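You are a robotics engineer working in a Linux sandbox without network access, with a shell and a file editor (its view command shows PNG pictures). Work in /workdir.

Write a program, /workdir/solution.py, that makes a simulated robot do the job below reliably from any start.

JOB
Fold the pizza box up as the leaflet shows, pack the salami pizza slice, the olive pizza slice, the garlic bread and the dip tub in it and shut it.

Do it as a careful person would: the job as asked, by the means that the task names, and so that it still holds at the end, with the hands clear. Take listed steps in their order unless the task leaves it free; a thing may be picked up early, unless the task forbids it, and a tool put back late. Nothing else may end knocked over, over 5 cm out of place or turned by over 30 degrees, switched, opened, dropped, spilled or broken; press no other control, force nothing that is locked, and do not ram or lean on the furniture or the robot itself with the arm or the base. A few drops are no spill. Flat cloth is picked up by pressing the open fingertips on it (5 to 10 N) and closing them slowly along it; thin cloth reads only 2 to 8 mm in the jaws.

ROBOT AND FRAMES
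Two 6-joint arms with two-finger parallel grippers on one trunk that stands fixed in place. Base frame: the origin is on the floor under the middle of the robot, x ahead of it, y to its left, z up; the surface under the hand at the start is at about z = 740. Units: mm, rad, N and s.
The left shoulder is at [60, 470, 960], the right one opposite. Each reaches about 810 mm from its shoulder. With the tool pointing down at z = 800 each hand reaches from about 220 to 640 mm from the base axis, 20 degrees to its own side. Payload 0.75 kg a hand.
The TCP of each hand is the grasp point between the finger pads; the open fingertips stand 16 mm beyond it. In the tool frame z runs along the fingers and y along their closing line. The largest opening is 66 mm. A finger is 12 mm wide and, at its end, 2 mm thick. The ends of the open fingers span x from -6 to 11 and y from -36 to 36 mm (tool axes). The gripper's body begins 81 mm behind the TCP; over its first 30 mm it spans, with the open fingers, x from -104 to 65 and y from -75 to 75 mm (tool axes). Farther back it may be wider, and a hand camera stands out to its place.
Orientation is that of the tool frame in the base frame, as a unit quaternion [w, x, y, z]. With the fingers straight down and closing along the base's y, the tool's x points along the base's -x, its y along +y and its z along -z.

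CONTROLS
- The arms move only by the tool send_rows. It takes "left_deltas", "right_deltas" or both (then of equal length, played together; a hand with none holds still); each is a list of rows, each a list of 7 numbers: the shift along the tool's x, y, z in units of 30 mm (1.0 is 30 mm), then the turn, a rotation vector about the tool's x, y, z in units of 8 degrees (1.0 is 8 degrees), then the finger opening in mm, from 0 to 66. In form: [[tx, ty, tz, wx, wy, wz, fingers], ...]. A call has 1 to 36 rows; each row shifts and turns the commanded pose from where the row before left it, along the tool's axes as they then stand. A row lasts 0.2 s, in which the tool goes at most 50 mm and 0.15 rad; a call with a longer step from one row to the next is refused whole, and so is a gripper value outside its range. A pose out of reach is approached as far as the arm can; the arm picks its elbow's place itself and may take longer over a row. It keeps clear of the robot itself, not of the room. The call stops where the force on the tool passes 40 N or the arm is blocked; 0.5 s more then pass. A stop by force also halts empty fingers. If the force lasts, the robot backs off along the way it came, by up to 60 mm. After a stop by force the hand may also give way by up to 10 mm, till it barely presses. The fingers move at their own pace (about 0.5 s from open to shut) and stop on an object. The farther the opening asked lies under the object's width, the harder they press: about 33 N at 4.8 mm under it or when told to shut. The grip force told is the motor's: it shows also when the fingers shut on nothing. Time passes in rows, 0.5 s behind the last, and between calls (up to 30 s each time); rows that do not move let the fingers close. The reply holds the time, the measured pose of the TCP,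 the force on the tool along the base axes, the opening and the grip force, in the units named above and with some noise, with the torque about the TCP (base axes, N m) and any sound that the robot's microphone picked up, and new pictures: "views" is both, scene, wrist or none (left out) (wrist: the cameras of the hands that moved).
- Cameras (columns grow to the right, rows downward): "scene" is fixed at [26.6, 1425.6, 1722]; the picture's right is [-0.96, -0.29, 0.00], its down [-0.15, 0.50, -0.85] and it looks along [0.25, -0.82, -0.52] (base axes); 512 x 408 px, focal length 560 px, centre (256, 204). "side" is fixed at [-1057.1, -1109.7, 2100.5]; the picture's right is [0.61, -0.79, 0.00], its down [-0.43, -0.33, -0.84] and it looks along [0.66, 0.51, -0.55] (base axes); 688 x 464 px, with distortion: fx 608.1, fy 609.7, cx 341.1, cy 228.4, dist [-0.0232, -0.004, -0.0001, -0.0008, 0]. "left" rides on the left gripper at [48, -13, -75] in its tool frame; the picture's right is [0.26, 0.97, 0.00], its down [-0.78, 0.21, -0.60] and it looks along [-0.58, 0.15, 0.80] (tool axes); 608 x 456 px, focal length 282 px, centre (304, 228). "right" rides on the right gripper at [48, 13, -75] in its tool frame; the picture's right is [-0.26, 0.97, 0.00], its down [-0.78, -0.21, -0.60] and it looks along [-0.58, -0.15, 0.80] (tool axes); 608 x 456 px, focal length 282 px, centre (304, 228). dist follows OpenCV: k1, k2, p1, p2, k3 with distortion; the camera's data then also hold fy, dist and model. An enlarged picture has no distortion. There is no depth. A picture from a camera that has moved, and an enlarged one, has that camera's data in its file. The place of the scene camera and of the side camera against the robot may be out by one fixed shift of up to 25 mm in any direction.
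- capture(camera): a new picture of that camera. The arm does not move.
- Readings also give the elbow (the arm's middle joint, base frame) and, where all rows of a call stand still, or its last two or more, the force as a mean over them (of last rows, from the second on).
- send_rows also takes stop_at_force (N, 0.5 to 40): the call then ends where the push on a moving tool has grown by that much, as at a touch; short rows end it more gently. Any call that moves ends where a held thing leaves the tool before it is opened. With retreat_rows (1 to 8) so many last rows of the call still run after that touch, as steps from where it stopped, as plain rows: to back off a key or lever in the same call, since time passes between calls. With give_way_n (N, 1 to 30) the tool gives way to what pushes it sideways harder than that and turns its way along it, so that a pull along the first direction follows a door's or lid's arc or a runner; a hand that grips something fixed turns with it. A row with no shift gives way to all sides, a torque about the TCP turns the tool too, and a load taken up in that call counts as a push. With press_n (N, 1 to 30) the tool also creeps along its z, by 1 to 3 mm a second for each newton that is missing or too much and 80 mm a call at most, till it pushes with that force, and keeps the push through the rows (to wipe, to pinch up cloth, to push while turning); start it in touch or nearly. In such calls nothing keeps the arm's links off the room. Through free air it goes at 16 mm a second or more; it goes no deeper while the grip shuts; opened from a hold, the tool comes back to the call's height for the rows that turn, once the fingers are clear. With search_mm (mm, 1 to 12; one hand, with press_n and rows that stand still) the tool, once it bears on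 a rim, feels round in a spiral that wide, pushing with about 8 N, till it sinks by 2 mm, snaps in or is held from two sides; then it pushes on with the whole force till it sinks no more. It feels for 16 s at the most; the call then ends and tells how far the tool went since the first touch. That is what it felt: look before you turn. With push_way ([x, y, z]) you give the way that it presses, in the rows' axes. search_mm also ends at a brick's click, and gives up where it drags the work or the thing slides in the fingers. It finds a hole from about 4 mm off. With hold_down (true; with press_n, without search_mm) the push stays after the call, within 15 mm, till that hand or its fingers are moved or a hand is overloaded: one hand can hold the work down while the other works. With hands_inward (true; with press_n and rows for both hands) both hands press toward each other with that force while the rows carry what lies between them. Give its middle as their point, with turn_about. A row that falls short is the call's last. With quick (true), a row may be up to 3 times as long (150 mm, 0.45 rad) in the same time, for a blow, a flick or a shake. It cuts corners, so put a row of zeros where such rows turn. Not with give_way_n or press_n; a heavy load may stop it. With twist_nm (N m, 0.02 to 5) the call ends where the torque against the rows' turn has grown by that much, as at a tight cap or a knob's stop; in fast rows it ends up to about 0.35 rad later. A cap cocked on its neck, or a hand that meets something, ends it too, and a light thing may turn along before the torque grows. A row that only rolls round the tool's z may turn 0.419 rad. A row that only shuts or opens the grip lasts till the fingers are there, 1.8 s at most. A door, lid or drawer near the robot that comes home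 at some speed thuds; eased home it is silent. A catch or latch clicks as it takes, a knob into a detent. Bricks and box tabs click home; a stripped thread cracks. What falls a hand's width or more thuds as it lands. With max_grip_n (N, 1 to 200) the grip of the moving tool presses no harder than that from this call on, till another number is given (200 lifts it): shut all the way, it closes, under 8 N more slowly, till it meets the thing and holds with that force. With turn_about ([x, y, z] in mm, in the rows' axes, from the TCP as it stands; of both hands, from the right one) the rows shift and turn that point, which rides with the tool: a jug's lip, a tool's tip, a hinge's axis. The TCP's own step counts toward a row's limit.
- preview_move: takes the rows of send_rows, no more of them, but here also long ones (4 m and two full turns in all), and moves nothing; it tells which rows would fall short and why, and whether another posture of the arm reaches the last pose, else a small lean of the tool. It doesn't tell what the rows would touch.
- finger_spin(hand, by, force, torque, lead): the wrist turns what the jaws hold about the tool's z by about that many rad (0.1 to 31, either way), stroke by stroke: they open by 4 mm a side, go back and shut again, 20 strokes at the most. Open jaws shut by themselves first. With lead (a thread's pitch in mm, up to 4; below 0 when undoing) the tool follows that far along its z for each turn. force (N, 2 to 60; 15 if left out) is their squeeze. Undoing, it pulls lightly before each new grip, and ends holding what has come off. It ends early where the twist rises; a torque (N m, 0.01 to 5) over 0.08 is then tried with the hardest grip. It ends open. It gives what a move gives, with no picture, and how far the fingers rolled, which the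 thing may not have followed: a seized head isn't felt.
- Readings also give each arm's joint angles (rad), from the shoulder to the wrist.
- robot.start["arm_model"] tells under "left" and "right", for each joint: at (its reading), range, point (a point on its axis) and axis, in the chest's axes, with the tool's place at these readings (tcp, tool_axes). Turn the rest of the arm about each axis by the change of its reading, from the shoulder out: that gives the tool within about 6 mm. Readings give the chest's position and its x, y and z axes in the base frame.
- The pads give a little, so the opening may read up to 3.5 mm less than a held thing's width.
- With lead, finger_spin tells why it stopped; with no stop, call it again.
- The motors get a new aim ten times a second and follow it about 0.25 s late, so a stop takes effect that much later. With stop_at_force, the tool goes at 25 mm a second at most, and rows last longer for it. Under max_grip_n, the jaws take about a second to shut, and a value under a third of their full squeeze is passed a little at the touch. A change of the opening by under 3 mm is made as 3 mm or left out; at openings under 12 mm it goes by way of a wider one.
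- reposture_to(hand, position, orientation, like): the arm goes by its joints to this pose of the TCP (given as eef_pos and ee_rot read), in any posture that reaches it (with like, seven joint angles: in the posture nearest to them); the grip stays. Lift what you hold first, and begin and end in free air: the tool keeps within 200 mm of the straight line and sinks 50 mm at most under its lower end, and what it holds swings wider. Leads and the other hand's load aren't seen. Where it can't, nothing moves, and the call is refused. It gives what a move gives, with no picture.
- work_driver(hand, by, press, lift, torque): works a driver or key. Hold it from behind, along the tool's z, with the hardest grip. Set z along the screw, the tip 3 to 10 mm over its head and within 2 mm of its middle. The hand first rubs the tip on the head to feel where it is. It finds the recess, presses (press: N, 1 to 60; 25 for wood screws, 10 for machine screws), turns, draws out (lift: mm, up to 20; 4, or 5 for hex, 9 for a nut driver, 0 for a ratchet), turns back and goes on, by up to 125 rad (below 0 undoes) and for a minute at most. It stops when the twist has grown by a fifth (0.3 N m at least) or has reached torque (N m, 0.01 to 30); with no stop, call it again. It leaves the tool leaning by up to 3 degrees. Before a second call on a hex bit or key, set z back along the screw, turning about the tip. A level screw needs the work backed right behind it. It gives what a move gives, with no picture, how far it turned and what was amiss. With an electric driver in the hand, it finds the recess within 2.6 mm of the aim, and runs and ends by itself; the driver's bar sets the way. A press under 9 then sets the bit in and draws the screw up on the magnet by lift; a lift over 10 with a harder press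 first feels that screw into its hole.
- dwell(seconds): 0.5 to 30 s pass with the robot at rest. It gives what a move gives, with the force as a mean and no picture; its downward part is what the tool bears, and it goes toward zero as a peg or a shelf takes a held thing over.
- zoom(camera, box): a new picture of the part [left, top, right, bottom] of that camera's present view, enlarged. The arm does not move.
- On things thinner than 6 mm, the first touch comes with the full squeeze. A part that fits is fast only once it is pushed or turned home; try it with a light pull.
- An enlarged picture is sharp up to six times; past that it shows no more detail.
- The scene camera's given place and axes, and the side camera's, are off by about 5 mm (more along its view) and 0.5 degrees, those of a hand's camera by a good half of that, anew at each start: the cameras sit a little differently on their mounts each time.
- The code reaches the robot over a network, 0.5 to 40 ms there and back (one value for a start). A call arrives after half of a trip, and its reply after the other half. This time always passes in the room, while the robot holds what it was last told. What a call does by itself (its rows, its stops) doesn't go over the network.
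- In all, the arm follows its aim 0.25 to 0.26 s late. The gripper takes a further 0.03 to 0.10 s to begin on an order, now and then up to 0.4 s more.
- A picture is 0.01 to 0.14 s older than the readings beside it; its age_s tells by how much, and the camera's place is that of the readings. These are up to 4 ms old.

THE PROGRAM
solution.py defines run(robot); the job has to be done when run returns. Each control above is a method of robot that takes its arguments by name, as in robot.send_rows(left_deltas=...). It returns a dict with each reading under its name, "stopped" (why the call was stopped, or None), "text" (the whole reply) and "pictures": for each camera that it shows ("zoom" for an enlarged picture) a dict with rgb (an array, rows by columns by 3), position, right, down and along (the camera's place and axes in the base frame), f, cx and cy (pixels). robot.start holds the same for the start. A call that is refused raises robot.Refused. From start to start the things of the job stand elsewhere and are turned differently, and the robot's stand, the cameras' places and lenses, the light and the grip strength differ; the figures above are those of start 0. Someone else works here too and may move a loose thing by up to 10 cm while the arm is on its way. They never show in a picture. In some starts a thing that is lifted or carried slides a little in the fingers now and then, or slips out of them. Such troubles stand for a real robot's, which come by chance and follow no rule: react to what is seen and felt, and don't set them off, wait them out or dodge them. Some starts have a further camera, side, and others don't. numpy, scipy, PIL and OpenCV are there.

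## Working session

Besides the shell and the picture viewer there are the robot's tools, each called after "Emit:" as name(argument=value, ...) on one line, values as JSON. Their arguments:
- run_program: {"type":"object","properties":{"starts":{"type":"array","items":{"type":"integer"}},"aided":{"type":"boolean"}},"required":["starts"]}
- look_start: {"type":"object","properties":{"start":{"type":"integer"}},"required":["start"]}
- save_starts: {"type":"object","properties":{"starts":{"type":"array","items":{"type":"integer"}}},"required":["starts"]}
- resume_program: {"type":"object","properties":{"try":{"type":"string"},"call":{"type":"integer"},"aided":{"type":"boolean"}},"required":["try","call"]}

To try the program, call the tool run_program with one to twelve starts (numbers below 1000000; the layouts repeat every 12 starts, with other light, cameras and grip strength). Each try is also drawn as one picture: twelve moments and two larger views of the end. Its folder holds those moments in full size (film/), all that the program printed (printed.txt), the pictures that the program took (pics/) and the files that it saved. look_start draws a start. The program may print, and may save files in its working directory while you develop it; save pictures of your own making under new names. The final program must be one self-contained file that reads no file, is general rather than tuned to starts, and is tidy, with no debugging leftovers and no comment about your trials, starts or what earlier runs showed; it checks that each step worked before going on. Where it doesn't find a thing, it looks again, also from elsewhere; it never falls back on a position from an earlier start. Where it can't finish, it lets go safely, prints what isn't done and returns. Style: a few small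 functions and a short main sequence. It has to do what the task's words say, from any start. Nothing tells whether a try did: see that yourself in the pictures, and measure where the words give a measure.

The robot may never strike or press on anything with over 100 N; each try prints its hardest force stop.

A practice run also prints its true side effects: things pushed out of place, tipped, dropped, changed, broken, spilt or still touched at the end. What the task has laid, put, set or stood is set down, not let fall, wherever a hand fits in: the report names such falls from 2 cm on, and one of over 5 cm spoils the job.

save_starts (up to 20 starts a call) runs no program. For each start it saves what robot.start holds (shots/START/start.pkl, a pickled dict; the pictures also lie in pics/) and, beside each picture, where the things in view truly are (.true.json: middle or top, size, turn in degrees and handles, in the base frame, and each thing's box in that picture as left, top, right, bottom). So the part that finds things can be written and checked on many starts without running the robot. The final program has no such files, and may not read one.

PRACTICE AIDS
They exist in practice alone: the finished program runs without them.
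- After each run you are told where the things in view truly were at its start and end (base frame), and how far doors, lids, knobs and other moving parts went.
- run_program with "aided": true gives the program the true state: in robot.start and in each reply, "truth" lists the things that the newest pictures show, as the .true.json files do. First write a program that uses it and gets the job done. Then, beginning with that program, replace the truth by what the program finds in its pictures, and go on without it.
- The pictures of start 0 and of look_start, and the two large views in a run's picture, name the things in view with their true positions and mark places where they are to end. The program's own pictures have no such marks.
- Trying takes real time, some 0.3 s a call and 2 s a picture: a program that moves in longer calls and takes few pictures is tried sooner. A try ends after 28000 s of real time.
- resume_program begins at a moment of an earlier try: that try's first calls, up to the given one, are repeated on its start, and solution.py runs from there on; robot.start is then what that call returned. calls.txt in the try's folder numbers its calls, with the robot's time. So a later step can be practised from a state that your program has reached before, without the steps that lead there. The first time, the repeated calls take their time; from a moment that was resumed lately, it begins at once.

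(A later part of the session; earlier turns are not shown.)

Emit:
run_program(starts=[107,9,21,20,202,203,204,205,206,207,208,209], aided=true)

```text
start 107: the program ran to its end; ended at 2179 s after 1426 calls; force stops 1, the hardest at 40 N; side effects: none; picture: runs/104_start107/film.png
truly, at the start (base frame, mm): pizza box middle [463.0, -104.0, 741.0], turned 176.0 degrees; salami pizza slice middle [687.0, 292.0, 762.0], turned -165.0 degrees; pizza box inside top [463.0, -106.0, 743.0], turned 176.0 degrees; olive pizza slice middle [599.0, 254.0, 762.0], turned 10.0 degrees; garlic bread middle [508.0, 243.0, 761.0], turned 108.0 degrees; dip tub middle [431.0, 227.0, 763.0], turned 102.0 degrees; pizza box right side middle [342.0, -97.0, 741.0], turned to 0.0 degrees (shut 90.0, open 0.0); pizza board middle [569.0, 257.0, 746.0], turned 102.0 degrees; pizza box right front ear middle [350.0, 30.0, 741.0], turned to -0.0 degrees (shut 90.0, open 0.0); pizza box right back ear middle [335.0, -222.0, 741.0], turned to 0.0 degrees (shut 90.0, open 0.0); pizza box front wall middle [470.0, 21.0, 741.0], turned to -0.0 degrees (shut 90.0, open 0.0); pizza box wall top middle [472.0, 49.0, 741.0], turned to 0.0 degrees (shut 90.0, open 0.0); pizza box inner wall middle [474.0, 75.0, 741.0], turned to 0.0 degrees (shut 90.0, open 0.0); pizza box back wall middle [455.0, -230.0, 741.0], turned to -0.0 degrees (shut 90.0, open 0.0); pizza box right lid wing middle [336.0, -346.0, 741.0], turned to 0.0 degrees (shut 90.0, open 0.0); pizza box left side middle [583.0, -112.0, 741.0], turned to 0.0 degrees (shut 90.0, open 0.0)
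truly, at the end (base frame, mm): pizza box middle [360.0, 33.0, 741.0], turned 178.0 degrees; salami pizza slice middle [305.0, 83.0, 753.0], turned -137.0 degrees; pizza box inside top [360.0, 31.0, 743.0], turned 178.0 degrees; olive pizza slice middle [395.0, 82.0, 753.0], turned -136.0 degrees; garlic bread middle [322.0, -9.0, 752.0], turned -137.0 degrees; dip tub middle [401.0, -11.0, 754.0], turned -135.0 degrees; pizza box wall top middle [363.0, 131.0, 790.0], turned to 80.5 degrees (shut 90.0, open 0.0); pizza box front wall middle [363.0, 135.0, 766.0], turned to 89.5 degrees (shut 90.0, open 0.0); pizza box inner wall middle [363.0, 128.0, 767.0], turned to 98.5 degrees (shut 90.0, open 0.0); pizza box left front ear middle [430.0, 130.0, 766.0], turned to 89.6 degrees (shut 90.0, open 0.0); pizza box lid flap middle [363.0, 121.0, 763.0], turned to 98.4 degrees (shut 90.0, open 0.0); pizza box right front ear middle [295.0, 133.0, 766.0], turned to 89.6 degrees (shut 90.0, open 0.0); pizza board middle [569.0, 257.0, 746.0], turned 102.0 degrees; pizza box lid middle [360.0, 28.0, 786.0], turned to 91.8 degrees (shut 90.0, open 0.0); pizza box left lid wing middle [453.0, 28.0, 767.0], turned to 87.8 degrees (shut 90.0, open 0.0); pizza box left side middle [457.0, 30.0, 766.0], turned to 89.4 degrees (shut 90.0, open 0.0)
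truly, parts that move: pizza box right side turns from 90 (shut) to 0 (open) degrees: 0 at the start, 0 to 144.4 on the way, 89.4 at the end; pizza box right front ear turns from 90 (shut) to 0 (open) degrees: -0 at the start, -18.4 to 149.5 on the way, 89.6 at the end; pizza box right back ear turns from 90 (shut) to 0 (open) degrees: 0 at the start, -18.8 to 149.4 on the way, 89.7 at the end; pizza box front wall turns from 90 (shut) to 0 (open) degrees: -0 at the start, -3.4 to 90.5 on the way, 89.5 at the end; pizza box wall top turns from 90 (shut) to 0 (open) degrees: 0 at the start, -0.1 to 97.8 on the way, 80.5 at the end; pizza box inner wall turns from 90 (shut) to 0 (open) degrees: 0 at the start, -0.9 to 109.2 on the way, 98.5 at the end; pizza box back wall turns from 90 (shut) to 0 (open) degrees: -0 at the start, -2.5 to 90.5 on the way, 90.2 at the end; pizza box right lid wing turns from 90 (shut) to 0 (open) degrees: 0 at the start, 0 to 148.1 on the way, 87.8 at the end
DONE
2543s

start 9: the program ran to its end; ended at 1967 s after 1287 calls; force stops 0; side effects: none; picture: runs/104_start9/film.png
truly, at the start (base frame, mm): pizza box middle [313.0, -106.0, 741.0], turned 143.0 degrees; salami pizza slice middle [485.0, 385.0, 762.0], turned -142.0 degrees; pizza box inside top [312.0, -107.0, 743.0], turned 143.0 degrees; olive pizza slice middle [419.0, 316.0, 762.0], turned 33.0 degrees; garlic bread middle [339.0, 271.0, 761.0], turned 131.0 degrees; dip tub middle [275.0, 226.0, 763.0], turned 125.0 degrees; pizza box right side middle [217.0, -33.0, 741.0], turned to 0.0 degrees (shut 90.0, open 0.0); pizza box right front ear middle [294.0, 69.0, 741.0], turned to 0.0 degrees (shut 90.0, open 0.0); pizza box front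 wall middle [389.0, -5.0, 741.0], turned to -0.0 degrees (shut 90.0, open 0.0); pizza board middle [390.0, 307.0, 746.0], turned 125.0 degrees; pizza box wall top middle [406.0, 17.0, 741.0], turned to -0.0 degrees (shut 90.0, open 0.0); pizza box inner wall middle [422.0, 38.0, 741.0], turned to -0.0 degrees (shut 90.0, open 0.0); pizza box right back ear middle [142.0, -133.0, 741.0], turned to 0.0 degrees (shut 90.0, open 0.0); pizza box back wall middle [238.0, -206.0, 741.0], turned to -0.0 degrees (shut 90.0, open 0.0); pizza box left side middle [410.0, -178.0, 741.0], turned to 0.0 degrees (shut 90.0, open 0.0); pizza box left front ear middle [486.0, -76.0, 741.0], turned to -0.0 degrees (shut 90.0, open 0.0)
truly, at the end (base frame, mm): pizza box middle [343.0, 33.0, 741.0], turned 180.0 degrees; salami pizza slice middle [301.0, 83.0, 753.0], turned -137.0 degrees; pizza box inside top [343.0, 32.0, 743.0], turned 180.0 degrees; olive pizza slice middle [373.0, 83.0, 753.0], turned -133.0 degrees; garlic bread middle [302.0, -8.0, 752.0], turned -135.0 degrees; dip tub middle [381.0, -9.0, 754.0], turned -150.0 degrees; pizza board middle [390.0, 307.0, 746.0], turned 125.0 degrees; pizza box wall top middle [343.0, 132.0, 790.0], turned to 81.2 degrees (shut 90.0, open 0.0); pizza box front wall middle [343.0, 135.0, 766.0], turned to 89.5 degrees (shut 90.0, open 0.0); pizza box left front ear middle [411.0, 131.0, 766.0], turned to 89.6 degrees (shut 90.0, open 0.0); pizza box inner wall middle [343.0, 128.0, 767.0], turned to 97.9 degrees (shut 90.0, open 0.0); pizza box lid flap middle [343.0, 121.0, 763.0], turned to 100.4 degrees (shut 90.0, open 0.0); pizza box right front ear middle [276.0, 132.0, 766.0], turned to 89.6 degrees (shut 90.0, open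 0.0); pizza box lid middle [343.0, 29.0, 786.0], turned to 91.9 degrees (shut 90.0, open 0.0); pizza box left side middle [440.0, 33.0, 766.0], turned to 89.4 degrees (shut 90.0, open 0.0); pizza box left lid wing middle [435.0, 31.0, 767.0], turned to 87.8 degrees (shut 90.0, open 0.0)
truly, parts that move: pizza box right side turns from 90 (shut) to 0 (open) degrees: 0 at the start, 0 to 146.2 on the way, 89.4 at the end; pizza box right front ear turns from 90 (shut) to 0 (open) degrees: 0 at the start, -23.4 to 148.4 on the way, 89.6 at the end; pizza box front wall turns from 90 (shut) to 0 (open) degrees: -0 at the start, -1.6 to 90.5 on the way, 89.5 at the end; pizza box wall top turns from 90 (shut) to 0 (open) degrees: -0 at the start, -0.2 to 97.8 on the way, 81.2 at the end; pizza box inner wall turns from 90 (shut) to 0 (open) degrees: -0 at the start, -1.2 to 109.2 on the way, 97.9 at the end; pizza box right back ear turns from 90 (shut) to 0 (open) degrees: 0 at the start, -23.8 to 148.1 on the way, 89.7 at the end; pizza box back wall turns from 90 (shut) to 0 (open) degrees: -0 at the start, -2.5 to 90.2 on the way, 90.2 at the end; pizza box left side turns from 90 (shut) to 0 (open) degrees: 0 at the start, 0 to 144.9 on the way, 89.4 at the end
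DONE
2397s

start 21: the program ran to its end; ended at 2257 s after 1491 calls; force stops 3, the hardest at 42 N; side effects: none; picture: runs/104_start21/film.png
truly, at the start (base frame, mm): pizza box middle [313.0, -106.0, 741.0], turned 143.0 degrees; salami pizza slice middle [485.0, 385.0, 762.0], turned -142.0 degrees; pizza box inside top [312.0, -107.0, 743.0], turned 143.0 degrees; olive pizza slice middle [419.0, 316.0, 762.0], turned 33.0 degrees; garlic bread middle [339.0, 271.0, 761.0], turned 131.0 degrees; dip tub middle [275.0, 226.0, 763.0], turned 125.0 degrees; pizza box right front ear middle [294.0, 69.0, 741.0], turned to 0.0 degrees (shut 90.0, open 0.0); pizza box right side middle [217.0, -33.0, 741.0], turned to 0.0 degrees (shut 90.0, open 0.0); pizza box front wall middle [389.0, -5.0, 741.0], turned to -0.0 degrees (shut 90.0, open 0.0); pizza box wall top middle [406.0, 17.0, 741.0], turned to -0.0 degrees (shut 90.0, open 0.0); pizza box inner wall middle [422.0, 38.0, 741.0], turned to -0.0 degrees (shut 90.0, open 0.0); pizza board middle [390.0, 307.0, 746.0], turned 125.0 degrees; pizza box right back ear middle [142.0, -133.0, 741.0], turned to 0.0 degrees (shut 90.0, open 0.0); pizza box left front ear middle [486.0, -76.0, 741.0], turned to -0.0 degrees (shut 90.0, open 0.0); pizza box back wall middle [238.0, -206.0, 741.0], turned to -0.0 degrees (shut 90.0, open 0.0); pizza box left side middle [410.0, -178.0, 741.0], turned to 0.0 degrees (shut 90.0, open 0.0)
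truly, at the end (base frame, mm): pizza box middle [344.0, 35.0, 741.0], turned 180.0 degrees; salami pizza slice middle [293.0, 85.0, 753.0], turned -135.0 degrees; pizza box inside top [344.0, 34.0, 743.0], turned 180.0 degrees; olive pizza slice middle [377.0, 84.0, 753.0], turned -136.0 degrees; garlic bread middle [305.0, -6.0, 752.0], turned -134.0 degrees; dip tub middle [383.0, -6.0, 754.0], turned -120.0 degrees; pizza board middle [390.0, 307.0, 746.0], turned 125.0 degrees; pizza box wall top middle [344.0, 134.0, 790.0], turned to 80.7 degrees (shut 90.0, open 0.0); pizza box front wall middle [344.0, 137.0, 766.0], turned to 89.5 degrees (shut 90.0, open 0.0); pizza box left front ear middle [412.0, 133.0, 766.0], turned to 89.6 degrees (shut 90.0, open 0.0); pizza box inner wall middle [344.0, 130.0, 767.0], turned to 98.3 degrees (shut 90.0, open 0.0); pizza box lid flap middle [344.0, 123.0, 763.0], turned to 100.2 degrees (shut 90.0, open 0.0); pizza box right front ear middle [277.0, 134.0, 766.0], turned to 89.6 degrees (shut 90.0, open 0.0); pizza box lid middle [344.0, 30.0, 786.0], turned to 91.9 degrees (shut 90.0, open 0.0); pizza box left side middle [440.0, 35.0, 766.0], turned to 89.4 degrees (shut 90.0, open 0.0); pizza box left lid wing middle [436.0, 32.0, 767.0], turned to 87.8 degrees (shut 90.0, open 0.0)
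truly, parts that move: pizza box right front ear turns from 90 (shut) to 0 (open) degrees: 0 at the start, -20.7 to 149 on the way, 89.6 at the end; pizza box right side turns from 90 (shut) to 0 (open) degrees: 0 at the start, 0 to 145.3 on the way, 89.4 at the end; pizza box front wall turns from 90 (shut) to 0 (open) degrees: -0 at the start, -2.8 to 90.5 on the way, 89.5 at the end; pizza box wall top turns from 90 (shut) to 0 (open) degrees: -0 at the start, -0.2 to 97.5 on the way, 80.7 at the end; pizza box inner wall turns from 90 (shut) to 0 (open) degrees: -0 at the start, -0.9 to 108.8 on the way, 98.3 at the end; pizza box right back ear turns from 90 (shut) to 0 (open) degrees: 0 at the start, -21.1 to 148.6 on the way, 89.7 at the end; pizza box left front ear turns from 90 (shut) to 0 (open) degrees: -0 at the start, -15.3 to 147.4 on the way, 89.6 at the end; pizza box back wall turns from 90 (shut) to 0 (open) degrees: -0 at the start, -2.5 to 90.2 on the way, 90.2 at the end
DONE
2601s

start 20: the program ran to its end; ended at 2644 s after 1742 calls; force stops 1, the hardest at 40 N; side effects: none; picture: runs/104_start20/film.png
truly, at the start (base frame, mm): pizza box middle [399.0, -27.0, 741.0], turned -175.0 degrees; salami pizza slice middle [669.0, 290.0, 762.0], turned -174.0 degrees; pizza box inside top [400.0, -28.0, 743.0], turned -175.0 degrees; olive pizza slice middle [577.0, 267.0, 762.0], turned 1.0 degrees; garlic bread middle [485.0, 272.0, 761.0], turned 99.0 degrees; dip tub middle [407.0, 268.0, 763.0], turned 93.0 degrees; pizza box right side middle [279.0, -37.0, 741.0], turned to 0.0 degrees (shut 90.0, open 0.0); pizza box right front ear middle [268.0, 90.0, 741.0], turned to -0.0 degrees (shut 90.0,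 open 0.0); pizza board middle [547.0, 275.0, 746.0], turned 93.0 degrees; pizza box right back ear middle [290.0, -162.0, 741.0], turned to 0.0 degrees (shut 90.0, open 0.0); pizza box front wall middle [388.0, 99.0, 741.0], turned to -0.0 degrees (shut 90.0, open 0.0); pizza box wall top middle [386.0, 126.0, 741.0], turned to 0.0 degrees (shut 90.0, open 0.0); pizza box back wall middle [410.0, -152.0, 741.0], turned to -0.0 degrees (shut 90.0, open 0.0); pizza box inner wall middle [384.0, 153.0, 741.0], turned to 0.0 degrees (shut 90.0, open 0.0); pizza box left side middle [520.0, -16.0, 741.0], turned to 0.0 degrees (shut 90.0, open 0.0); pizza box left front ear middle [508.0, 111.0, 741.0], turned to -0.0 degrees (shut 90.0, open 0.0)
truly, at the end (base frame, mm): pizza box middle [344.0, 38.0, 741.0], turned -180.0 degrees; salami pizza slice middle [291.0, 87.0, 753.0], turned -135.0 degrees; pizza box inside top [344.0, 36.0, 743.0], turned -180.0 degrees; olive pizza slice middle [378.0, 85.0, 753.0], turned -134.0 degrees; garlic bread middle [303.0, -9.0, 752.0], turned -135.0 degrees; dip tub middle [386.0, -7.0, 754.0], turned 163.0 degrees; pizza box wall top middle [344.0, 136.0, 790.0], turned to 81.0 degrees (shut 90.0, open 0.0); pizza box front wall middle [344.0, 140.0, 766.0], turned to 89.5 degrees (shut 90.0, open 0.0); pizza box left front ear middle [411.0, 136.0, 766.0], turned to 89.6 degrees (shut 90.0, open 0.0); pizza box inner wall middle [344.0, 132.0, 767.0], turned to 98.0 degrees (shut 90.0, open 0.0); pizza board middle [547.0, 275.0, 746.0], turned 93.0 degrees; pizza box lid flap middle [344.0, 125.0, 763.0], turned to 99.4 degrees (shut 90.0, open 0.0); pizza box right front ear middle [276.0, 136.0, 766.0], turned to 89.6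 degrees (shut 90.0, open 0.0); pizza box lid middle [344.0, 33.0, 786.0], turned to 91.9 degrees (shut 90.0, open 0.0); pizza box left side middle [441.0, 38.0, 766.0], turned to 89.4 degrees (shut 90.0, open 0.0); pizza box left lid wing middle [437.0, 36.0, 767.0], turned to 87.8 degrees (shut 90.0, open 0.0)
truly, parts that move: pizza box right side turns from 90 (shut) to 0 (open) degrees: 0 at the start, 0 to 144.9 on the way, 89.4 at the end; pizza box right front ear turns from 90 (shut) to 0 (open) degrees: -0 at the start, -19.5 to 149.6 on the way, 89.6 at the end; pizza box right back ear turns from 90 (shut) to 0 (open) degrees: 0 at the start, -19.9 to 149.5 on the way, 89.7 at the end; pizza box front wall turns from 90 (shut) to 0 (open) degrees: -0 at the start, -1.5 to 90.5 on the way, 89.5 at the end; pizza box wall top turns from 90 (shut) to 0 (open) degrees: 0 at the start, -0.2 to 96.6 on the way, 81 at the end; pizza box back wall turns from 90 (shut) to 0 (open) degrees: -0 at the start, -2.5 to 90.5 on the way, 90.2 at the end; pizza box inner wall turns from 90 (shut) to 0 (open) degrees: 0 at the start, -0.9 to 107.5 on the way, 98 at the end; pizza box left side turns from 90 (shut) to 0 (open) degrees: 0 at the start, 0 to 144.7 on the way, 89.4 at the end
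DONE
2974s

start 202: the program ran to its end; ended at 1975 s after 1249 calls; force stops 0; side effects: none; picture: runs/104_start202/film.png
truly, at the start (base frame, mm): pizza box middle [358.0, -57.0, 741.0], turned -162.0 degrees; salami pizza slice middle [601.0, 338.0, 762.0], turned -172.0 degrees; pizza box inside top [358.0, -59.0, 743.0], turned -162.0 degrees; olive pizza slice middle [509.0, 312.0, 762.0], turned 3.0 degrees; garlic bread middle [417.0, 313.0, 761.0], turned 101.0 degrees; dip tub middle [339.0, 307.0, 763.0], turned 95.0 degrees; pizza box front wall middle [318.0, 62.0, 741.0], turned to -0.0 degrees (shut 90.0, open 0.0); pizza box wall top middle [309.0, 88.0, 741.0], turned to 0.0 degrees (shut 90.0, open 0.0); pizza box left side middle [472.0, -19.0, 741.0], turned to 0.0 degrees (shut 90.0, open 0.0); pizza box right side middle [243.0, -96.0, 741.0], turned to 0.0 degrees (shut 90.0, open 0.0); pizza board middle [479.0, 319.0, 746.0], turned 95.0 degrees; pizza box inner wall middle [301.0, 113.0, 741.0], turned to 0.0 degrees (shut 90.0, open 0.0); pizza box left front ear middle [432.0, 102.0, 741.0], turned to -0.0 degrees (shut 90.0, open 0.0); pizza box right front ear middle [203.0, 25.0, 741.0], turned to -0.0 degrees (shut 90.0, open 0.0); pizza box back wall middle [398.0, -177.0, 741.0], turned to -0.0 degrees (shut 90.0, open 0.0); pizza box left back ear middle [512.0, -138.0, 741.0], turned to 0.0 degrees (shut 90.0, open 0.0)
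truly, at the end (base frame, mm): pizza box middle [327.0, 46.0, 741.0], turned -180.0 degrees; salami pizza slice middle [274.0, 93.0, 753.0], turned -134.0 degrees; pizza box inside top [327.0, 45.0, 743.0], turned -180.0 degrees; olive pizza slice middle [358.0, 94.0, 753.0], turned -131.0 degrees; garlic bread middle [287.0, 5.0, 752.0], turned -137.0 degrees; dip tub middle [369.0, 6.0, 754.0], turned -179.0 degrees; pizza board middle [478.0, 319.0, 746.0], turned 95.0 degrees; pizza box wall top middle [326.0, 145.0, 790.0], turned to 81.0 degrees (shut 90.0, open 0.0); pizza box left front ear middle [393.0, 145.0, 766.0], turned to 89.6 degrees (shut 90.0, open 0.0); pizza box front wall middle [326.0, 148.0, 766.0], turned to 89.5 degrees (shut 90.0, open 0.0); pizza box inner wall middle [326.0, 141.0, 767.0], turned to 98.0 degrees (shut 90.0, open 0.0); pizza box lid flap middle [326.0, 134.0, 763.0], turned to 100.0 degrees (shut 90.0, open 0.0); pizza box right front ear middle [258.0, 144.0, 766.0], turned to 89.6 degrees (shut 90.0, open 0.0); pizza box lid middle [327.0, 42.0, 786.0], turned to 91.8 degrees (shut 90.0, open 0.0); pizza box left side middle [423.0, 47.0, 766.0], turned to 89.4 degrees (shut 90.0, open 0.0); pizza box left lid wing middle [419.0, 45.0, 767.0], turned to 87.8 degrees (shut 90.0, open 0.0)
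truly, parts that move: pizza box front wall turns from 90 (shut) to 0 (open) degrees: -0 at the start, -1.7 to 90.5 on the way, 89.5 at the end; pizza box wall top turns from 90 (shut) to 0 (open) degrees: 0 at the start, -0.1 to 97.7 on the way, 81 at the end; pizza box left side turns from 90 (shut) to 0 (open) degrees: 0 at the start, 0 to 144.6 on the way, 89.4 at the end; pizza box right side turns from 90 (shut) to 0 (open) degrees: 0 at the start, 0 to 144.7 on the way, 89.4 at the end; pizza box inner wall turns from 90 (shut) to 0 (open) degrees: 0 at the start, -0.8 to 108.2 on the way, 98 at the end; pizza box left front ear turns from 90 (shut) to 0 (open) degrees: -0 at the start, -19 to 147.6 on the way, 89.6 at the end; pizza box right front ear turns from 90 (shut) to 0 (open) degrees: -0 at the start, -19.6 to 150.6 on the way, 89.6 at the end; pizza box back wall turns from 90 (shut) to 0 (open) degrees: -0 at the start, -2.5 to 90.5 on the way, 90.3 at the end
DONE
2356s

start 203: the program ran to its end; ended at 2388 s after 1530 calls; force stops 3, the hardest at 40 N; side effects: none; picture: runs/104_start203/film.png
truly, at the start (base frame, mm): pizza box middle [463.0, -104.0, 741.0], turned 176.0 degrees; salami pizza slice middle [687.0, 292.0, 762.0], turned -165.0 degrees; pizza box inside top [463.0, -106.0, 743.0], turned 176.0 degrees; olive pizza slice middle [599.0, 254.0, 762.0], turned 10.0 degrees; garlic bread middle [508.0, 243.0, 761.0], turned 108.0 degrees; dip tub middle [431.0, 227.0, 763.0], turned 102.0 degrees; pizza box right side middle [342.0, -97.0, 741.0], turned to 0.0 degrees (shut 90.0, open 0.0); pizza box right front ear middle [350.0, 30.0, 741.0], turned to -0.0 degrees (shut 90.0, open 0.0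); pizza box right back ear middle [335.0, -222.0, 741.0], turned to 0.0 degrees (shut 90.0, open 0.0); pizza box front wall middle [470.0, 21.0, 741.0], turned to -0.0 degrees (shut 90.0, open 0.0); pizza box back wall middle [455.0, -230.0, 741.0], turned to -0.0 degrees (shut 90.0, open 0.0); pizza box wall top middle [472.0, 49.0, 741.0], turned to 0.0 degrees (shut 90.0, open 0.0); pizza box inner wall middle [474.0, 75.0, 741.0], turned to 0.0 degrees (shut 90.0, open 0.0); pizza box left side middle [583.0, -112.0, 741.0], turned to 0.0 degrees (shut 90.0, open 0.0); pizza box right lid wing middle [336.0, -346.0, 741.0], turned to 0.0 degrees (shut 90.0, open 0.0); pizza box left front ear middle [591.0, 16.0, 741.0], turned to -0.0 degrees (shut 90.0, open 0.0)
truly, at the end (base frame, mm): pizza box middle [352.0, 42.0, 741.0], turned -180.0 degrees; salami pizza slice middle [321.0, -7.0, 753.0], turned 46.0 degrees; pizza box inside top [352.0, 41.0, 743.0], turned -180.0 degrees; olive pizza slice middle [406.0, -3.0, 753.0], turned 32.0 degrees; garlic bread middle [312.0, 80.0, 752.0], turned 44.0 degrees; dip tub middle [394.0, 81.0, 754.0], turned 96.0 degrees; pizza box wall top middle [351.0, 141.0, 790.0], turned to 81.0 degrees (shut 90.0, open 0.0); pizza box front wall middle [351.0, 144.0, 766.0], turned to 89.5 degrees (shut 90.0, open 0.0); pizza box left front ear middle [419.0, 141.0, 766.0], turned to 89.6 degrees (shut 90.0, open 0.0); pizza box inner wall middle [351.0, 137.0, 767.0], turned to 98.1 degrees (shut 90.0, open 0.0); pizza box lid flap middle [351.0, 129.0, 763.0], turned to 100.9 degrees (shut 90.0, open 0.0); pizza box right front ear middle [284.0, 140.0, 766.0], turned to 89.6 degrees (shut 90.0, open 0.0); pizza board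 middle [569.0, 257.0, 746.0], turned 102.0 degrees; pizza box lid middle [352.0, 38.0, 786.0], turned to 91.8 degrees (shut 90.0, open 0.0); pizza box left side middle [449.0, 43.0, 766.0], turned to 89.4 degrees (shut 90.0, open 0.0); pizza box left lid wing middle [445.0, 41.0, 767.0], turned to 87.8 degrees (shut 90.0, open 0.0)
truly, parts that move: pizza box right side turns from 90 (shut) to 0 (open) degrees: 0 at the start, 0 to 145.4 on the way, 89.4 at the end; pizza box right front ear turns from 90 (shut) to 0 (open) degrees: -0 at the start, -21 to 149.5 on the way, 89.6 at the end; pizza box right back ear turns from 90 (shut) to 0 (open) degrees: 0 at the start, -21.4 to 148.4 on the way, 89.8 at the end; pizza box front wall turns from 90 (shut) to 0 (open) degrees: -0 at the start, -2.7 to 90.5 on the way, 89.5 at the end; pizza box back wall turns from 90 (shut) to 0 (open) degrees: -0 at the start, -2.5 to 90.5 on the way, 90.3 at the end; pizza box wall top turns from 90 (shut) to 0 (open) degrees: 0 at the start, -0.2 to 98 on the way, 81 at the end; pizza box inner wall turns from 90 (shut) to 0 (open) degrees: 0 at the start, -0.1 to 109.6 on the way, 98.1 at the end; pizza box left side turns from 90 (shut) to 0 (open) degrees: 0 at the start, 0 to 144.6 on the way, 89.4 at the end
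DONE
2877s

start 204: the program ran to its end; ended at 3373 s after 2408 calls; force stops 14, the hardest at 40 N; side effects: none; picture: runs/104_start204/film.png
truly, at the start (base frame, mm): pizza box middle [426.0, -43.0, 741.0], turned -160.0 degrees; salami pizza slice middle [577.0, 375.0, 762.0], turned -150.0 degrees; pizza box inside top [427.0, -45.0, 743.0], turned -160.0 degrees; olive pizza slice middle [501.0, 317.0, 762.0], turned 25.0 degrees; garlic bread middle [415.0, 284.0, 761.0], turned 123.0 degrees; dip tub middle [346.0, 249.0, 763.0], turned 117.0 degrees; pizza board middle [472.0, 312.0, 746.0], turned 117.0 degrees; pizza box right front ear middle [269.0, 35.0, 741.0], turned to -0.0 degrees (shut 90.0, open 0.0); pizza box right side middle [313.0, -85.0, 741.0], turned to 0.0 degrees (shut 90.0, open 0.0); pizza box front wall middle [383.0, 75.0, 741.0], turned to -0.0 degrees (shut 90.0, open 0.0); pizza box wall top middle [373.0, 100.0, 741.0], turned to 0.0 degrees (shut 90.0, open 0.0); pizza box inner wall middle [364.0, 126.0, 741.0], turned to 0.0 degrees (shut 90.0, open 0.0); pizza box right back ear middle [357.0, -203.0, 741.0], turned to 0.0 degrees (shut 90.0, open 0.0); pizza box left front ear middle [495.0, 118.0, 741.0], turned to -0.0 degrees (shut 90.0, open 0.0); pizza box back wall middle [470.0, -162.0, 741.0], turned to -0.0 degrees (shut 90.0, open 0.0); pizza box left side middle [540.0, -2.0, 741.0], turned to 0.0 degrees (shut 90.0, open 0.0)
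truly, at the end (base frame, mm): pizza box middle [429.0, 28.0, 742.0], turned -177.0 degrees; salami pizza slice middle [577.0, 375.0, 762.0], turned -150.0 degrees; pizza box inside top [429.0, 26.0, 743.0], turned -177.0 degrees; olive pizza slice middle [501.0, 317.0, 762.0], turned 25.0 degrees; garlic bread middle [415.0, 284.0, 761.0], turned 123.0 degrees; dip tub middle [346.0, 249.0, 763.0], turned 117.0 degrees; pizza box right lid wing middle [329.0, -226.0, 742.0], turned to 0.8 degrees (shut 90.0, open 0.0); pizza box lid middle [440.0, -218.0, 741.0], turned to 0.0 degrees (shut 90.0, open 0.0); pizza box right back ear middle [364.0, -76.0, 766.0], turned to 83.8 degrees (shut 90.0, open 0.0); pizza box back wall middle [435.0, -98.0, 742.0], turned to -0.1 degrees (shut 90.0, open 0.0); pizza box lid flap middle [445.0, -334.0, 742.0], turned to 0.8 degrees (shut 90.0, open 0.0); pizza box left back ear middle [504.0, -71.0, 766.0], turned to 83.0 degrees (shut 90.0, open 0.0); pizza box right side middle [332.0, 24.0, 766.0], turned to 88.9 degrees (shut 90.0, open 0.0); pizza box left lid wing middle [551.0, -217.0, 742.0], turned to 1.0 degrees (shut 90.0, open 0.0); pizza board middle [472.0, 312.0, 746.0], turned 117.0 degrees; pizza box left side middle [526.0, 32.0, 766.0], turned to 88.8 degrees (shut 90.0, open 0.0)
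truly, parts that move: pizza box right front ear turns from 90 (shut) to 0 (open) degrees: -0 at the start, -21.9 to 150 on the way, 89.6 at the end; pizza box right side turns from 90 (shut) to 0 (open) degrees: 0 at the start, 0 to 145.8 on the way, 88.9 at the end; pizza box front wall turns from 90 (shut) to 0 (open) degrees: -0 at the start, -2.8 to 90.5 on the way, 89.5 at the end; pizza box wall top turns from 90 (shut) to 0 (open) degrees: 0 at the start, -0.1 to 96.5 on the way, 81.1 at the end; pizza box inner wall turns from 90 (shut) to 0 (open) degrees: 0 at the start, -0.9 to 108 on the way, 98 at the end; pizza box right back ear turns from 90 (shut) to 0 (open) degrees: 0 at the start, -22.3 to 148.2 on the way, 83.8 at the end; pizza box left front ear turns from 90 (shut) to 0 (open) degrees: -0 at the start, -16.1 to 146.1 on the way, 89.6 at the end; pizza box back wall turns from 90 (shut) to 0 (open) degrees: -0 at the start, -2.5 to 0.5 on the way, -0.1 at the end
NOT DONE 2408 the near wing does not stay up
3676s

start 205: the program ran to its end; ended at 1869 s after 1156 calls; force stops 0; side effects: none; picture: runs/104_start205/film.png
truly, at the start (base frame, mm): pizza box middle [384.0, -146.0, 741.0], turned 176.0 degrees; salami pizza slice middle [345.0, 281.0, 762.0], turned -5.0 degrees; pizza box inside top [384.0, -147.0, 743.0], turned 176.0 degrees; olive pizza slice middle [440.0, 286.0, 762.0], turned 170.0 degrees; garlic bread middle [530.0, 265.0, 761.0], turned -92.0 degrees; dip tub middle [607.0, 254.0, 763.0], turned -98.0 degrees; pizza box front wall middle [392.0, -20.0, 741.0], turned to -0.0 degrees (shut 90.0, open 0.0); pizza box wall top middle [394.0, 7.0, 741.0], turned to 0.0 degrees (shut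 90.0, open 0.0); pizza box right front ear middle [272.0, -11.0, 741.0], turned to -0.0 degrees (shut 90.0, open 0.0); pizza box inner wall middle [396.0, 34.0, 741.0], turned to 0.0 degrees (shut 90.0, open 0.0); pizza box right side middle [264.0, -138.0, 741.0], turned to 0.0 degrees (shut 90.0, open 0.0); pizza box left front ear middle [513.0, -26.0, 741.0], turned to -0.0 degrees (shut 90.0, open 0.0); pizza box left side middle [504.0, -154.0, 741.0], turned to 0.0 degrees (shut 90.0, open 0.0); pizza box back wall middle [376.0, -271.0, 741.0], turned to -0.0 degrees (shut 90.0, open 0.0); pizza box right back ear middle [256.0, -263.0, 741.0], turned to 0.0 degrees (shut 90.0, open 0.0); pizza board middle [467.0, 273.0, 746.0], turned -98.0 degrees
truly, at the end (base frame, mm): pizza box middle [358.0, 35.0, 741.0], turned 179.0 degrees; salami pizza slice middle [312.0, 83.0, 753.0], turned -134.0 degrees; pizza box inside top [358.0, 33.0, 743.0], turned 179.0 degrees; olive pizza slice middle [392.0, 82.0, 753.0], turned -137.0 degrees; garlic bread middle [318.0, -9.0, 752.0], turned 43.0 degrees; dip tub middle [399.0, -9.0, 754.0], turned -33.0 degrees; pizza board middle [467.0, 273.0, 746.0], turned -98.0 degrees; pizza box wall top middle [360.0, 133.0, 790.0], turned to 80.0 degrees (shut 90.0, open 0.0); pizza box front wall middle [360.0, 137.0, 766.0], turned to 89.5 degrees (shut 90.0, open 0.0); pizza box inner wall middle [359.0, 130.0, 767.0], turned to 99.0 degrees (shut 90.0, open 0.0); pizza box left front ear middle [427.0, 132.0, 766.0], turned to 89.6 degrees (shut 90.0, open 0.0); pizza box lid flap middle [359.0, 122.0, 763.0], turned to 99.3 degrees (shut 90.0, open 0.0); pizza box right front ear middle [292.0, 134.0, 766.0], turned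 to 89.6 degrees (shut 90.0, open 0.0); pizza box lid middle [358.0, 30.0, 786.0], turned to 91.8 degrees (shut 90.0, open 0.0); pizza box left lid wing middle [450.0, 31.0, 767.0], turned to 87.8 degrees (shut 90.0, open 0.0); pizza box left side middle [454.0, 33.0, 766.0], turned to 89.4 degrees (shut 90.0, open 0.0)
truly, parts that move: pizza box front wall turns from 90 (shut) to 0 (open) degrees: -0 at the start, -2.3 to 90.5 on the way, 89.5 at the end; pizza box wall top turns from 90 (shut) to 0 (open) degrees: 0 at the start, -0.2 to 97.7 on the way, 80 at the end; pizza box right front ear turns from 90 (shut) to 0 (open) degrees: -0 at the start, -13.3 to 150 on the way, 89.6 at the end; pizza box inner wall turns from 90 (shut) to 0 (open) degrees: 0 at the start, -0.8 to 107.2 on the way, 99 at the end; pizza box right side turns from 90 (shut) to 0 (open) degrees: 0 at the start, 0 to 142.4 on the way, 89.4 at the end; pizza box left front ear turns from 90 (shut) to 0 (open) degrees: -0 at the start, -10.7 to 146.6 on the way, 89.6 at the end; pizza box left side turns from 90 (shut) to 0 (open) degrees: 0 at the start, 0 to 141.2 on the way, 89.4 at the end; pizza box back wall turns from 90 (shut) to 0 (open) degrees: -0 at the start, -2.5 to 90.2 on the way, 90.2 at the end
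DONE
2256s

start 206: the program ran to its end; ended at 3426 s after 2448 calls; force stops 10, the hardest at 40 N; side effects: none; picture: runs/104_start206/film.png
truly, at the start (base frame, mm): pizza box middle [397.0, -72.0, 741.0], turned 158.0 degrees; salami pizza slice middle [540.0, 340.0, 762.0], turned -154.0 degrees; pizza box inside top [396.0, -73.0, 743.0], turned 158.0 degrees; olive pizza slice middle [461.0, 286.0, 762.0], turned 21.0 degrees; garlic bread middle [373.0, 259.0, 761.0], turned 119.0 degrees; dip tub middle [301.0, 228.0, 763.0], turned 113.0 degrees; pizza board middle [431.0, 283.0, 746.0], turned 113.0 degrees; pizza box right side middle [285.0, -26.0, 741.0], turned to 0.0 degrees (shut 90.0, open 0.0); pizza box right front ear middle [334.0, 92.0, 741.0], turned to -0.0 degrees (shut 90.0, open 0.0); pizza box right back ear middle [238.0, -142.0, 741.0], turned to 0.0 degrees (shut 90.0, open 0.0); pizza box front wall middle [445.0, 44.0, 741.0], turned to -0.0 degrees (shut 90.0, open 0.0); pizza box back wall middle [349.0, -188.0, 741.0], turned to -0.0 degrees (shut 90.0, open 0.0); pizza box wall top middle [455.0, 70.0, 741.0], turned to 0.0 degrees (shut 90.0, open 0.0); pizza box inner wall middle [466.0, 95.0, 741.0], turned to 0.0 degrees (shut 90.0, open 0.0); pizza box left side middle [508.0, -118.0, 741.0], turned to 0.0 degrees (shut 90.0, open 0.0); pizza box right lid wing middle [199.0, -260.0, 741.0], turned to 0.0 degrees (shut 90.0, open 0.0)
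truly, at the end (base frame, mm): pizza box middle [352.0, 32.0, 741.0], turned 180.0 degrees; salami pizza slice middle [302.0, 80.0, 753.0], turned -136.0 degrees; pizza box inside top [352.0, 30.0, 743.0], turned 180.0 degrees; olive pizza slice middle [382.0, 79.0, 753.0], turned -134.0 degrees; garlic bread middle [313.0, -10.0, 752.0], turned -134.0 degrees; dip tub middle [395.0, -9.0, 754.0], turned -163.0 degrees; pizza board middle [430.0, 284.0, 746.0], turned 113.0 degrees; pizza box wall top middle [353.0, 130.0, 790.0], turned to 80.8 degrees (shut 90.0, open 0.0); pizza box front wall middle [353.0, 134.0, 766.0], turned to 89.5 degrees (shut 90.0, open 0.0); pizza box inner wall middle [353.0, 127.0, 767.0], turned to 98.2 degrees (shut 90.0, open 0.0); pizza box left front ear middle [420.0, 130.0, 766.0], turned to 89.6 degrees (shut 90.0, open 0.0); pizza box lid flap middle [352.0, 121.0, 763.0], turned to 95.3 degrees (shut 90.0, open 0.0); pizza box right front ear middle [285.0, 131.0, 766.0], turned to 89.6 degrees (shut 90.0, open 0.0); pizza box lid middle [352.0, 27.0, 786.0], turned to 91.7 degrees (shut 90.0, open 0.0); pizza box left lid wing middle [444.0, 29.0, 767.0], turned to 87.8 degrees (shut 90.0, open 0.0); pizza box left side middle [449.0, 31.0, 766.0], turned to 89.4 degrees (shut 90.0, open 0.0)
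truly, parts that move: pizza box right side turns from 90 (shut) to 0 (open) degrees: 0 at the start, 0 to 144.8 on the way, 89.4 at the end; pizza box right front ear turns from 90 (shut) to 0 (open) degrees: -0 at the start, -19.3 to 149.9 on the way, 89.6 at the end; pizza box right back ear turns from 90 (shut) to 0 (open) degrees: 0 at the start, -19.7 to 149.3 on the way, 89.8 at the end; pizza box front wall turns from 90 (shut) to 0 (open) degrees: -0 at the start, -4.5 to 90.6 on the way, 89.5 at the end; pizza box back wall turns from 90 (shut) to 0 (open) degrees: -0 at the start, -2.6 to 90.3 on the way, 90.3 at the end; pizza box wall top turns from 90 (shut) to 0 (open) degrees: 0 at the start, -0.2 to 97.9 on the way, 80.8 at the end; pizza box inner wall turns from 90 (shut) to 0 (open) degrees: 0 at the start, -0.6 to 110.4 on the way, 98.2 at the end; pizza box left side turns from 90 (shut) to 0 (open) degrees: 0 at the start, 0 to 143.4 on the way, 89.4 at the end
DONE
3677s

start 207: the program ran to its end; ended at 2050 s after 1281 calls; force stops 0; side effects: none; picture: runs/104_start207/film.png
truly, at the start (base frame, mm): pizza box middle [381.0, -133.0, 741.0], turned 175.0 degrees; salami pizza slice middle [364.0, 436.0, 762.0], turned -51.0 degrees; pizza box inside top [381.0, -135.0, 743.0], turned 175.0 degrees; olive pizza slice middle [434.0, 370.0, 762.0], turned 124.0 degrees; garlic bread middle [480.0, 291.0, 761.0], turned -138.0 degrees; dip tub middle [526.0, 228.0, 763.0], turned -144.0 degrees; pizza box right front ear middle [273.0, 5.0, 741.0], turned to -0.0 degrees (shut 90.0, open 0.0); pizza box front wall middle [392.0, -8.0, 741.0], turned to -0.0 degrees (shut 90.0, open 0.0); pizza box right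 side middle [261.0, -122.0, 741.0], turned to 0.0 degrees (shut 90.0, open 0.0); pizza box wall top middle [395.0, 19.0, 741.0], turned to -0.0 degrees (shut 90.0, open 0.0); pizza box inner wall middle [397.0, 46.0, 741.0], turned to 0.0 degrees (shut 90.0, open 0.0); pizza board middle [443.0, 342.0, 746.0], turned -144.0 degrees; pizza box left front ear middle [513.0, -17.0, 741.0], turned to -0.0 degrees (shut 90.0, open 0.0); pizza box right back ear middle [249.0, -247.0, 741.0], turned to 0.0 degrees (shut 90.0, open 0.0); pizza box left side middle [501.0, -144.0, 741.0], turned to 0.0 degrees (shut 90.0, open 0.0); pizza box back wall middle [369.0, -258.0, 741.0], turned to -0.0 degrees (shut 90.0, open 0.0)
truly, at the end (base frame, mm): pizza box middle [339.0, 35.0, 741.0], turned 180.0 degrees; salami pizza slice middle [311.0, 82.0, 753.0], turned 134.0 degrees; pizza box inside top [339.0, 33.0, 743.0], turned 180.0 degrees; olive pizza slice middle [386.0, 83.0, 753.0], turned 135.0 degrees; garlic bread middle [298.0, -9.0, 752.0], turned -136.0 degrees; dip tub middle [380.0, -10.0, 754.0], turned -98.0 degrees; pizza board middle [443.0, 342.0, 746.0], turned -144.0 degrees; pizza box wall top middle [340.0, 134.0, 790.0], turned to 80.8 degrees (shut 90.0, open 0.0); pizza box front wall middle [340.0, 137.0, 766.0], turned to 89.5 degrees (shut 90.0, open 0.0); pizza box left front ear middle [407.0, 133.0, 766.0], turned to 89.6 degrees (shut 90.0, open 0.0); pizza box inner wall middle [340.0, 130.0, 767.0], turned to 98.2 degrees (shut 90.0, open 0.0); pizza box lid flap middle [340.0, 122.0, 763.0], turned to 99.6 degrees (shut 90.0, open 0.0); pizza box right front ear middle [272.0, 134.0, 766.0], turned to 89.6 degrees (shut 90.0, open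 0.0); pizza box lid middle [339.0, 30.0, 786.0], turned to 91.8 degrees (shut 90.0, open 0.0); pizza box left side middle [436.0, 35.0, 766.0], turned to 89.4 degrees (shut 90.0, open 0.0); pizza box left lid wing middle [432.0, 32.0, 767.0], turned to 87.8 degrees (shut 90.0, open 0.0)
truly, parts that move: pizza box right front ear turns from 90 (shut) to 0 (open) degrees: -0 at the start, -22.2 to 148.5 on the way, 89.6 at the end; pizza box front wall turns from 90 (shut) to 0 (open) degrees: -0 at the start, -3.6 to 90.6 on the way, 89.5 at the end; pizza box right side turns from 90 (shut) to 0 (open) degrees: 0 at the start, 0 to 145.9 on the way, 89.4 at the end; pizza box wall top turns from 90 (shut) to 0 (open) degrees: -0 at the start, -0.2 to 98.2 on the way, 80.8 at the end; pizza box inner wall turns from 90 (shut) to 0 (open) degrees: 0 at the start, -0.9 to 109.1 on the way, 98.2 at the end; pizza box left front ear turns from 90 (shut) to 0 (open) degrees: -0 at the start, -19.6 to 145.5 on the way, 89.6 at the end; pizza box right back ear turns from 90 (shut) to 0 (open) degrees: 0 at the start, -22.6 to 147.6 on the way, 89.8 at the end; pizza box left side turns from 90 (shut) to 0 (open) degrees: 0 at the start, 0 to 144.9 on the way, 89.4 at the end
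DONE
2458s

start 208: the program ran to its end; ended at 1989 s after 1276 calls; force stops 1, the hardest at 40 N; side effects: none; picture: runs/104_start208/film.png
truly, at the start (base frame, mm): pizza box middle [435.0, -149.0, 741.0], turned 158.0 degrees; salami pizza slice middle [653.0, 363.0, 762.0], turned -145.0 degrees; pizza box inside top [435.0, -150.0, 743.0], turned 158.0 degrees; olive pizza slice middle [583.0, 298.0, 762.0], turned 30.0 degrees; garlic bread middle [500.0, 257.0, 761.0], turned 128.0 degrees; dip tub middle [434.0, 215.0, 763.0], turned 122.0 degrees; pizza board middle [554.0, 290.0, 746.0], turned 122.0 degrees; pizza box right side middle [323.0, -104.0, 741.0], turned to 0.0 degrees (shut 90.0, open 0.0); pizza box right front ear middle [371.0, 14.0, 741.0], turned to -0.0 degrees (shut 90.0, open 0.0); pizza box front wall middle [482.0, -32.0, 741.0], turned to -0.0 degrees (shut 90.0, open 0.0); pizza box right back ear middle [277.0, -220.0, 741.0], turned to 0.0 degrees (shut 90.0, open 0.0); pizza box wall top middle [492.0, -7.0, 741.0], turned to -0.0 degrees (shut 90.0, open 0.0); pizza box inner wall middle [502.0, 18.0, 741.0], turned to 0.0 degrees (shut 90.0, open 0.0); pizza box back wall middle [388.0, -265.0, 741.0], turned to -0.0 degrees (shut 90.0, open 0.0); pizza box left side middle [547.0, -194.0, 741.0], turned to 0.0 degrees (shut 90.0, open 0.0); pizza box left front ear middle [595.0, -75.0, 741.0], turned to -0.0 degrees (shut 90.0, open 0.0)
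truly, at the end (base frame, mm): pizza box middle [338.0, 42.0, 741.0], turned 180.0 degrees; salami pizza slice middle [287.0, 89.0, 753.0], turned -136.0 degrees; pizza box inside top [338.0, 40.0, 743.0], turned 180.0 degrees; olive pizza slice middle [368.0, 91.0, 753.0], turned -134.0 degrees; garlic bread middle [297.0, -2.0, 752.0], turned -135.0 degrees; dip tub middle [382.0, -6.0, 754.0], turned -167.0 degrees; pizza box wall top middle [338.0, 140.0, 790.0], turned to 81.9 degrees (shut 90.0, open 0.0); pizza box front wall middle [338.0, 143.0, 766.0], turned to 89.5 degrees (shut 90.0, open 0.0); pizza box left front ear middle [406.0, 140.0, 766.0], turned to 89.6 degrees (shut 90.0, open 0.0); pizza box inner wall middle [338.0, 136.0, 767.0], turned to 97.1 degrees (shut 90.0, open 0.0); pizza box lid flap middle [338.0, 129.0, 763.0], turned to 100.8 degrees (shut 90.0, open 0.0); pizza box right front ear middle [271.0, 140.0, 766.0], turned to 89.6 degrees (shut 90.0, open 0.0); pizza board middle [552.0, 291.0, 746.0], turned 122.0 degrees; pizza box lid middle [338.0, 37.0, 786.0], turned to 91.9 degrees (shut 90.0, open 0.0); pizza box left side middle [435.0, 41.0, 766.0], turned to 89.4 degrees (shut 90.0, open 0.0); pizza box left lid wing middle [431.0, 39.0, 767.0], turned to 87.8 degrees (shut 90.0, open 0.0)
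truly, parts that move: pizza box right side turns from 90 (shut) to 0 (open) degrees: 0 at the start, 0 to 144.2 on the way, 89.4 at the end; pizza box right front ear turns from 90 (shut) to 0 (open) degrees: -0 at the start, -17.7 to 146.9 on the way, 89.6 at the end; pizza box front wall turns from 90 (shut) to 0 (open) degrees: -0 at the start, -2.7 to 90.5 on the way, 89.5 at the end; pizza box right back ear turns from 90 (shut) to 0 (open) degrees: 0 at the start, -18.1 to 147.5 on the way, 89.7 at the end; pizza box wall top turns from 90 (shut) to 0 (open) degrees: -0 at the start, -0.1 to 98 on the way, 81.9 at the end; pizza box inner wall turns from 90 (shut) to 0 (open) degrees: 0 at the start, -1.1 to 108.6 on the way, 97.1 at the end; pizza box back wall turns from 90 (shut) to 0 (open) degrees: -0 at the start, -2.5 to 90.5 on the way, 90.2 at the end; pizza box left side turns from 90 (shut) to 0 (open) degrees: 0 at the start, 0 to 145 on the way, 89.4 at the end
DONE
2347s

start 209: the program ran to its end; ended at 1046 s after 676 calls; force stops 2, the hardest at 44 N; side effects: none; picture: runs/104_start209/film.png
truly, at the start (base frame, mm): pizza box middle [416.0, -127.0, 741.0], turned 154.0 degrees; salami pizza slice middle [603.0, 388.0, 762.0], turned -139.0 degrees; pizza box inside top [416.0, -129.0, 743.0], turned 154.0 degrees; olive pizza slice middle [539.0, 317.0, 762.0], turned 36.0 degrees; garlic bread middle [461.0, 268.0, 761.0], turned 134.0 degrees; dip tub middle [399.0, 220.0, 763.0], turned 128.0 degrees; pizza box right side middle [308.0, -75.0, 741.0], turned to 0.0 degrees (shut 90.0, open 0.0); pizza box right back ear middle [253.0, -187.0, 741.0], turned to 0.0 degrees (shut 90.0, open 0.0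); pizza box right front ear middle [364.0, 40.0, 741.0], turned to -0.0 degrees (shut 90.0, open 0.0); pizza box back wall middle [361.0, -241.0, 741.0], turned to -0.0 degrees (shut 90.0, open 0.0); pizza box front wall middle [472.0, -14.0, 741.0], turned to -0.0 degrees (shut 90.0, open 0.0); pizza box wall top middle [484.0, 10.0, 741.0], turned to -0.0 degrees (shut 90.0, open 0.0); pizza box inner wall middle [495.0, 34.0, 741.0], turned to 0.0 degrees (shut 90.0, open 0.0); pizza box right lid wing middle [207.0, -303.0, 741.0], turned to 0.0 degrees (shut 90.0, open 0.0); pizza box left side middle [525.0, -180.0, 741.0], turned to 0.0 degrees (shut 90.0, open 0.0); pizza box lid middle [309.0, -349.0, 741.0], turned to 0.0 degrees (shut 90.0, open 0.0)
truly, at the end (base frame, mm): pizza box middle [397.0, -87.0, 741.0], turned 179.0 degrees; salami pizza slice middle [603.0, 388.0, 762.0], turned -139.0 degrees; pizza box inside top [397.0, -89.0, 743.0], turned 179.0 degrees; olive pizza slice middle [539.0, 317.0, 762.0], turned 36.0 degrees; garlic bread middle [461.0, 268.0, 761.0], turned 134.0 degrees; dip tub middle [399.0, 220.0, 763.0], turned 128.0 degrees; pizza box inner wall middle [399.0, 14.0, 806.0], turned to 7.2 degrees (shut 90.0, open 0.0); pizza box wall top middle [400.0, 33.0, 788.0], turned to 64.7 degrees (shut 90.0, open 0.0); pizza box front wall middle [400.0, 25.0, 763.0], turned to 64.4 degrees (shut 90.0, open 0.0); pizza box right front ear middle [330.0, 15.0, 768.0], turned to 86.6 degrees (shut 90.0, open 0.0); pizza box left front ear middle [469.0, 11.0, 768.0], turned to 85.8 degrees (shut 90.0, open 0.0); pizza box right side middle [298.0, -85.0, 766.0], turned to 85.0 degrees (shut 90.0, open 0.0); pizza box left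 side middle [495.0, -90.0, 766.0], turned to 85.1 degrees (shut 90.0, open 0.0); pizza box right back ear middle [322.0, -186.0, 768.0], turned to 85.2 degrees (shut 90.0, open 0.0); pizza box left back ear middle [466.0, -190.0, 768.0], turned to 83.9 degrees (shut 90.0, open 0.0); pizza box back wall middle [394.0, -213.0, 741.0], turned to -0.0 degrees (shut 90.0, open 0.0)
truly, parts that move: pizza box right side turns from 90 (shut) to 0 (open) degrees: 0 at the start, 0 to 143.4 on the way, 85 at the end; pizza box right back ear turns from 90 (shut) to 0 (open) degrees: 0 at the start, -16.3 to 149.4 on the way, 85.2 at the end; pizza box right front ear turns from 90 (shut) to 0 (open) degrees: -0 at the start, -15.8 to 150 on the way, 86.6 at the end; pizza box back wall turns from 90 (shut) to 0 (open) degrees: -0 at the start, -2.9 to 0.6 on the way, -0 at the end; pizza box front wall turns from 90 (shut) to 0 (open) degrees: -0 at the start, -3 to 91 on the way, 64.4 at the end; pizza box wall top turns from 90 (shut) to 0 (open) degrees: -0 at the start, -0.1 to 98.4 on the way, 64.7 at the end; pizza box inner wall turns from 90 (shut) to 0 (open) degrees: 0 at the start, -1 to 17 on the way, 7.2 at the end; pizza box right lid wing turns from 90 (shut) to 0 (open) degrees: 0 at the start, 0 to 0.3 on the way, 0.3 at the end
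NOT DONE 676 the tabs of the front wall did not click in
1237s
```

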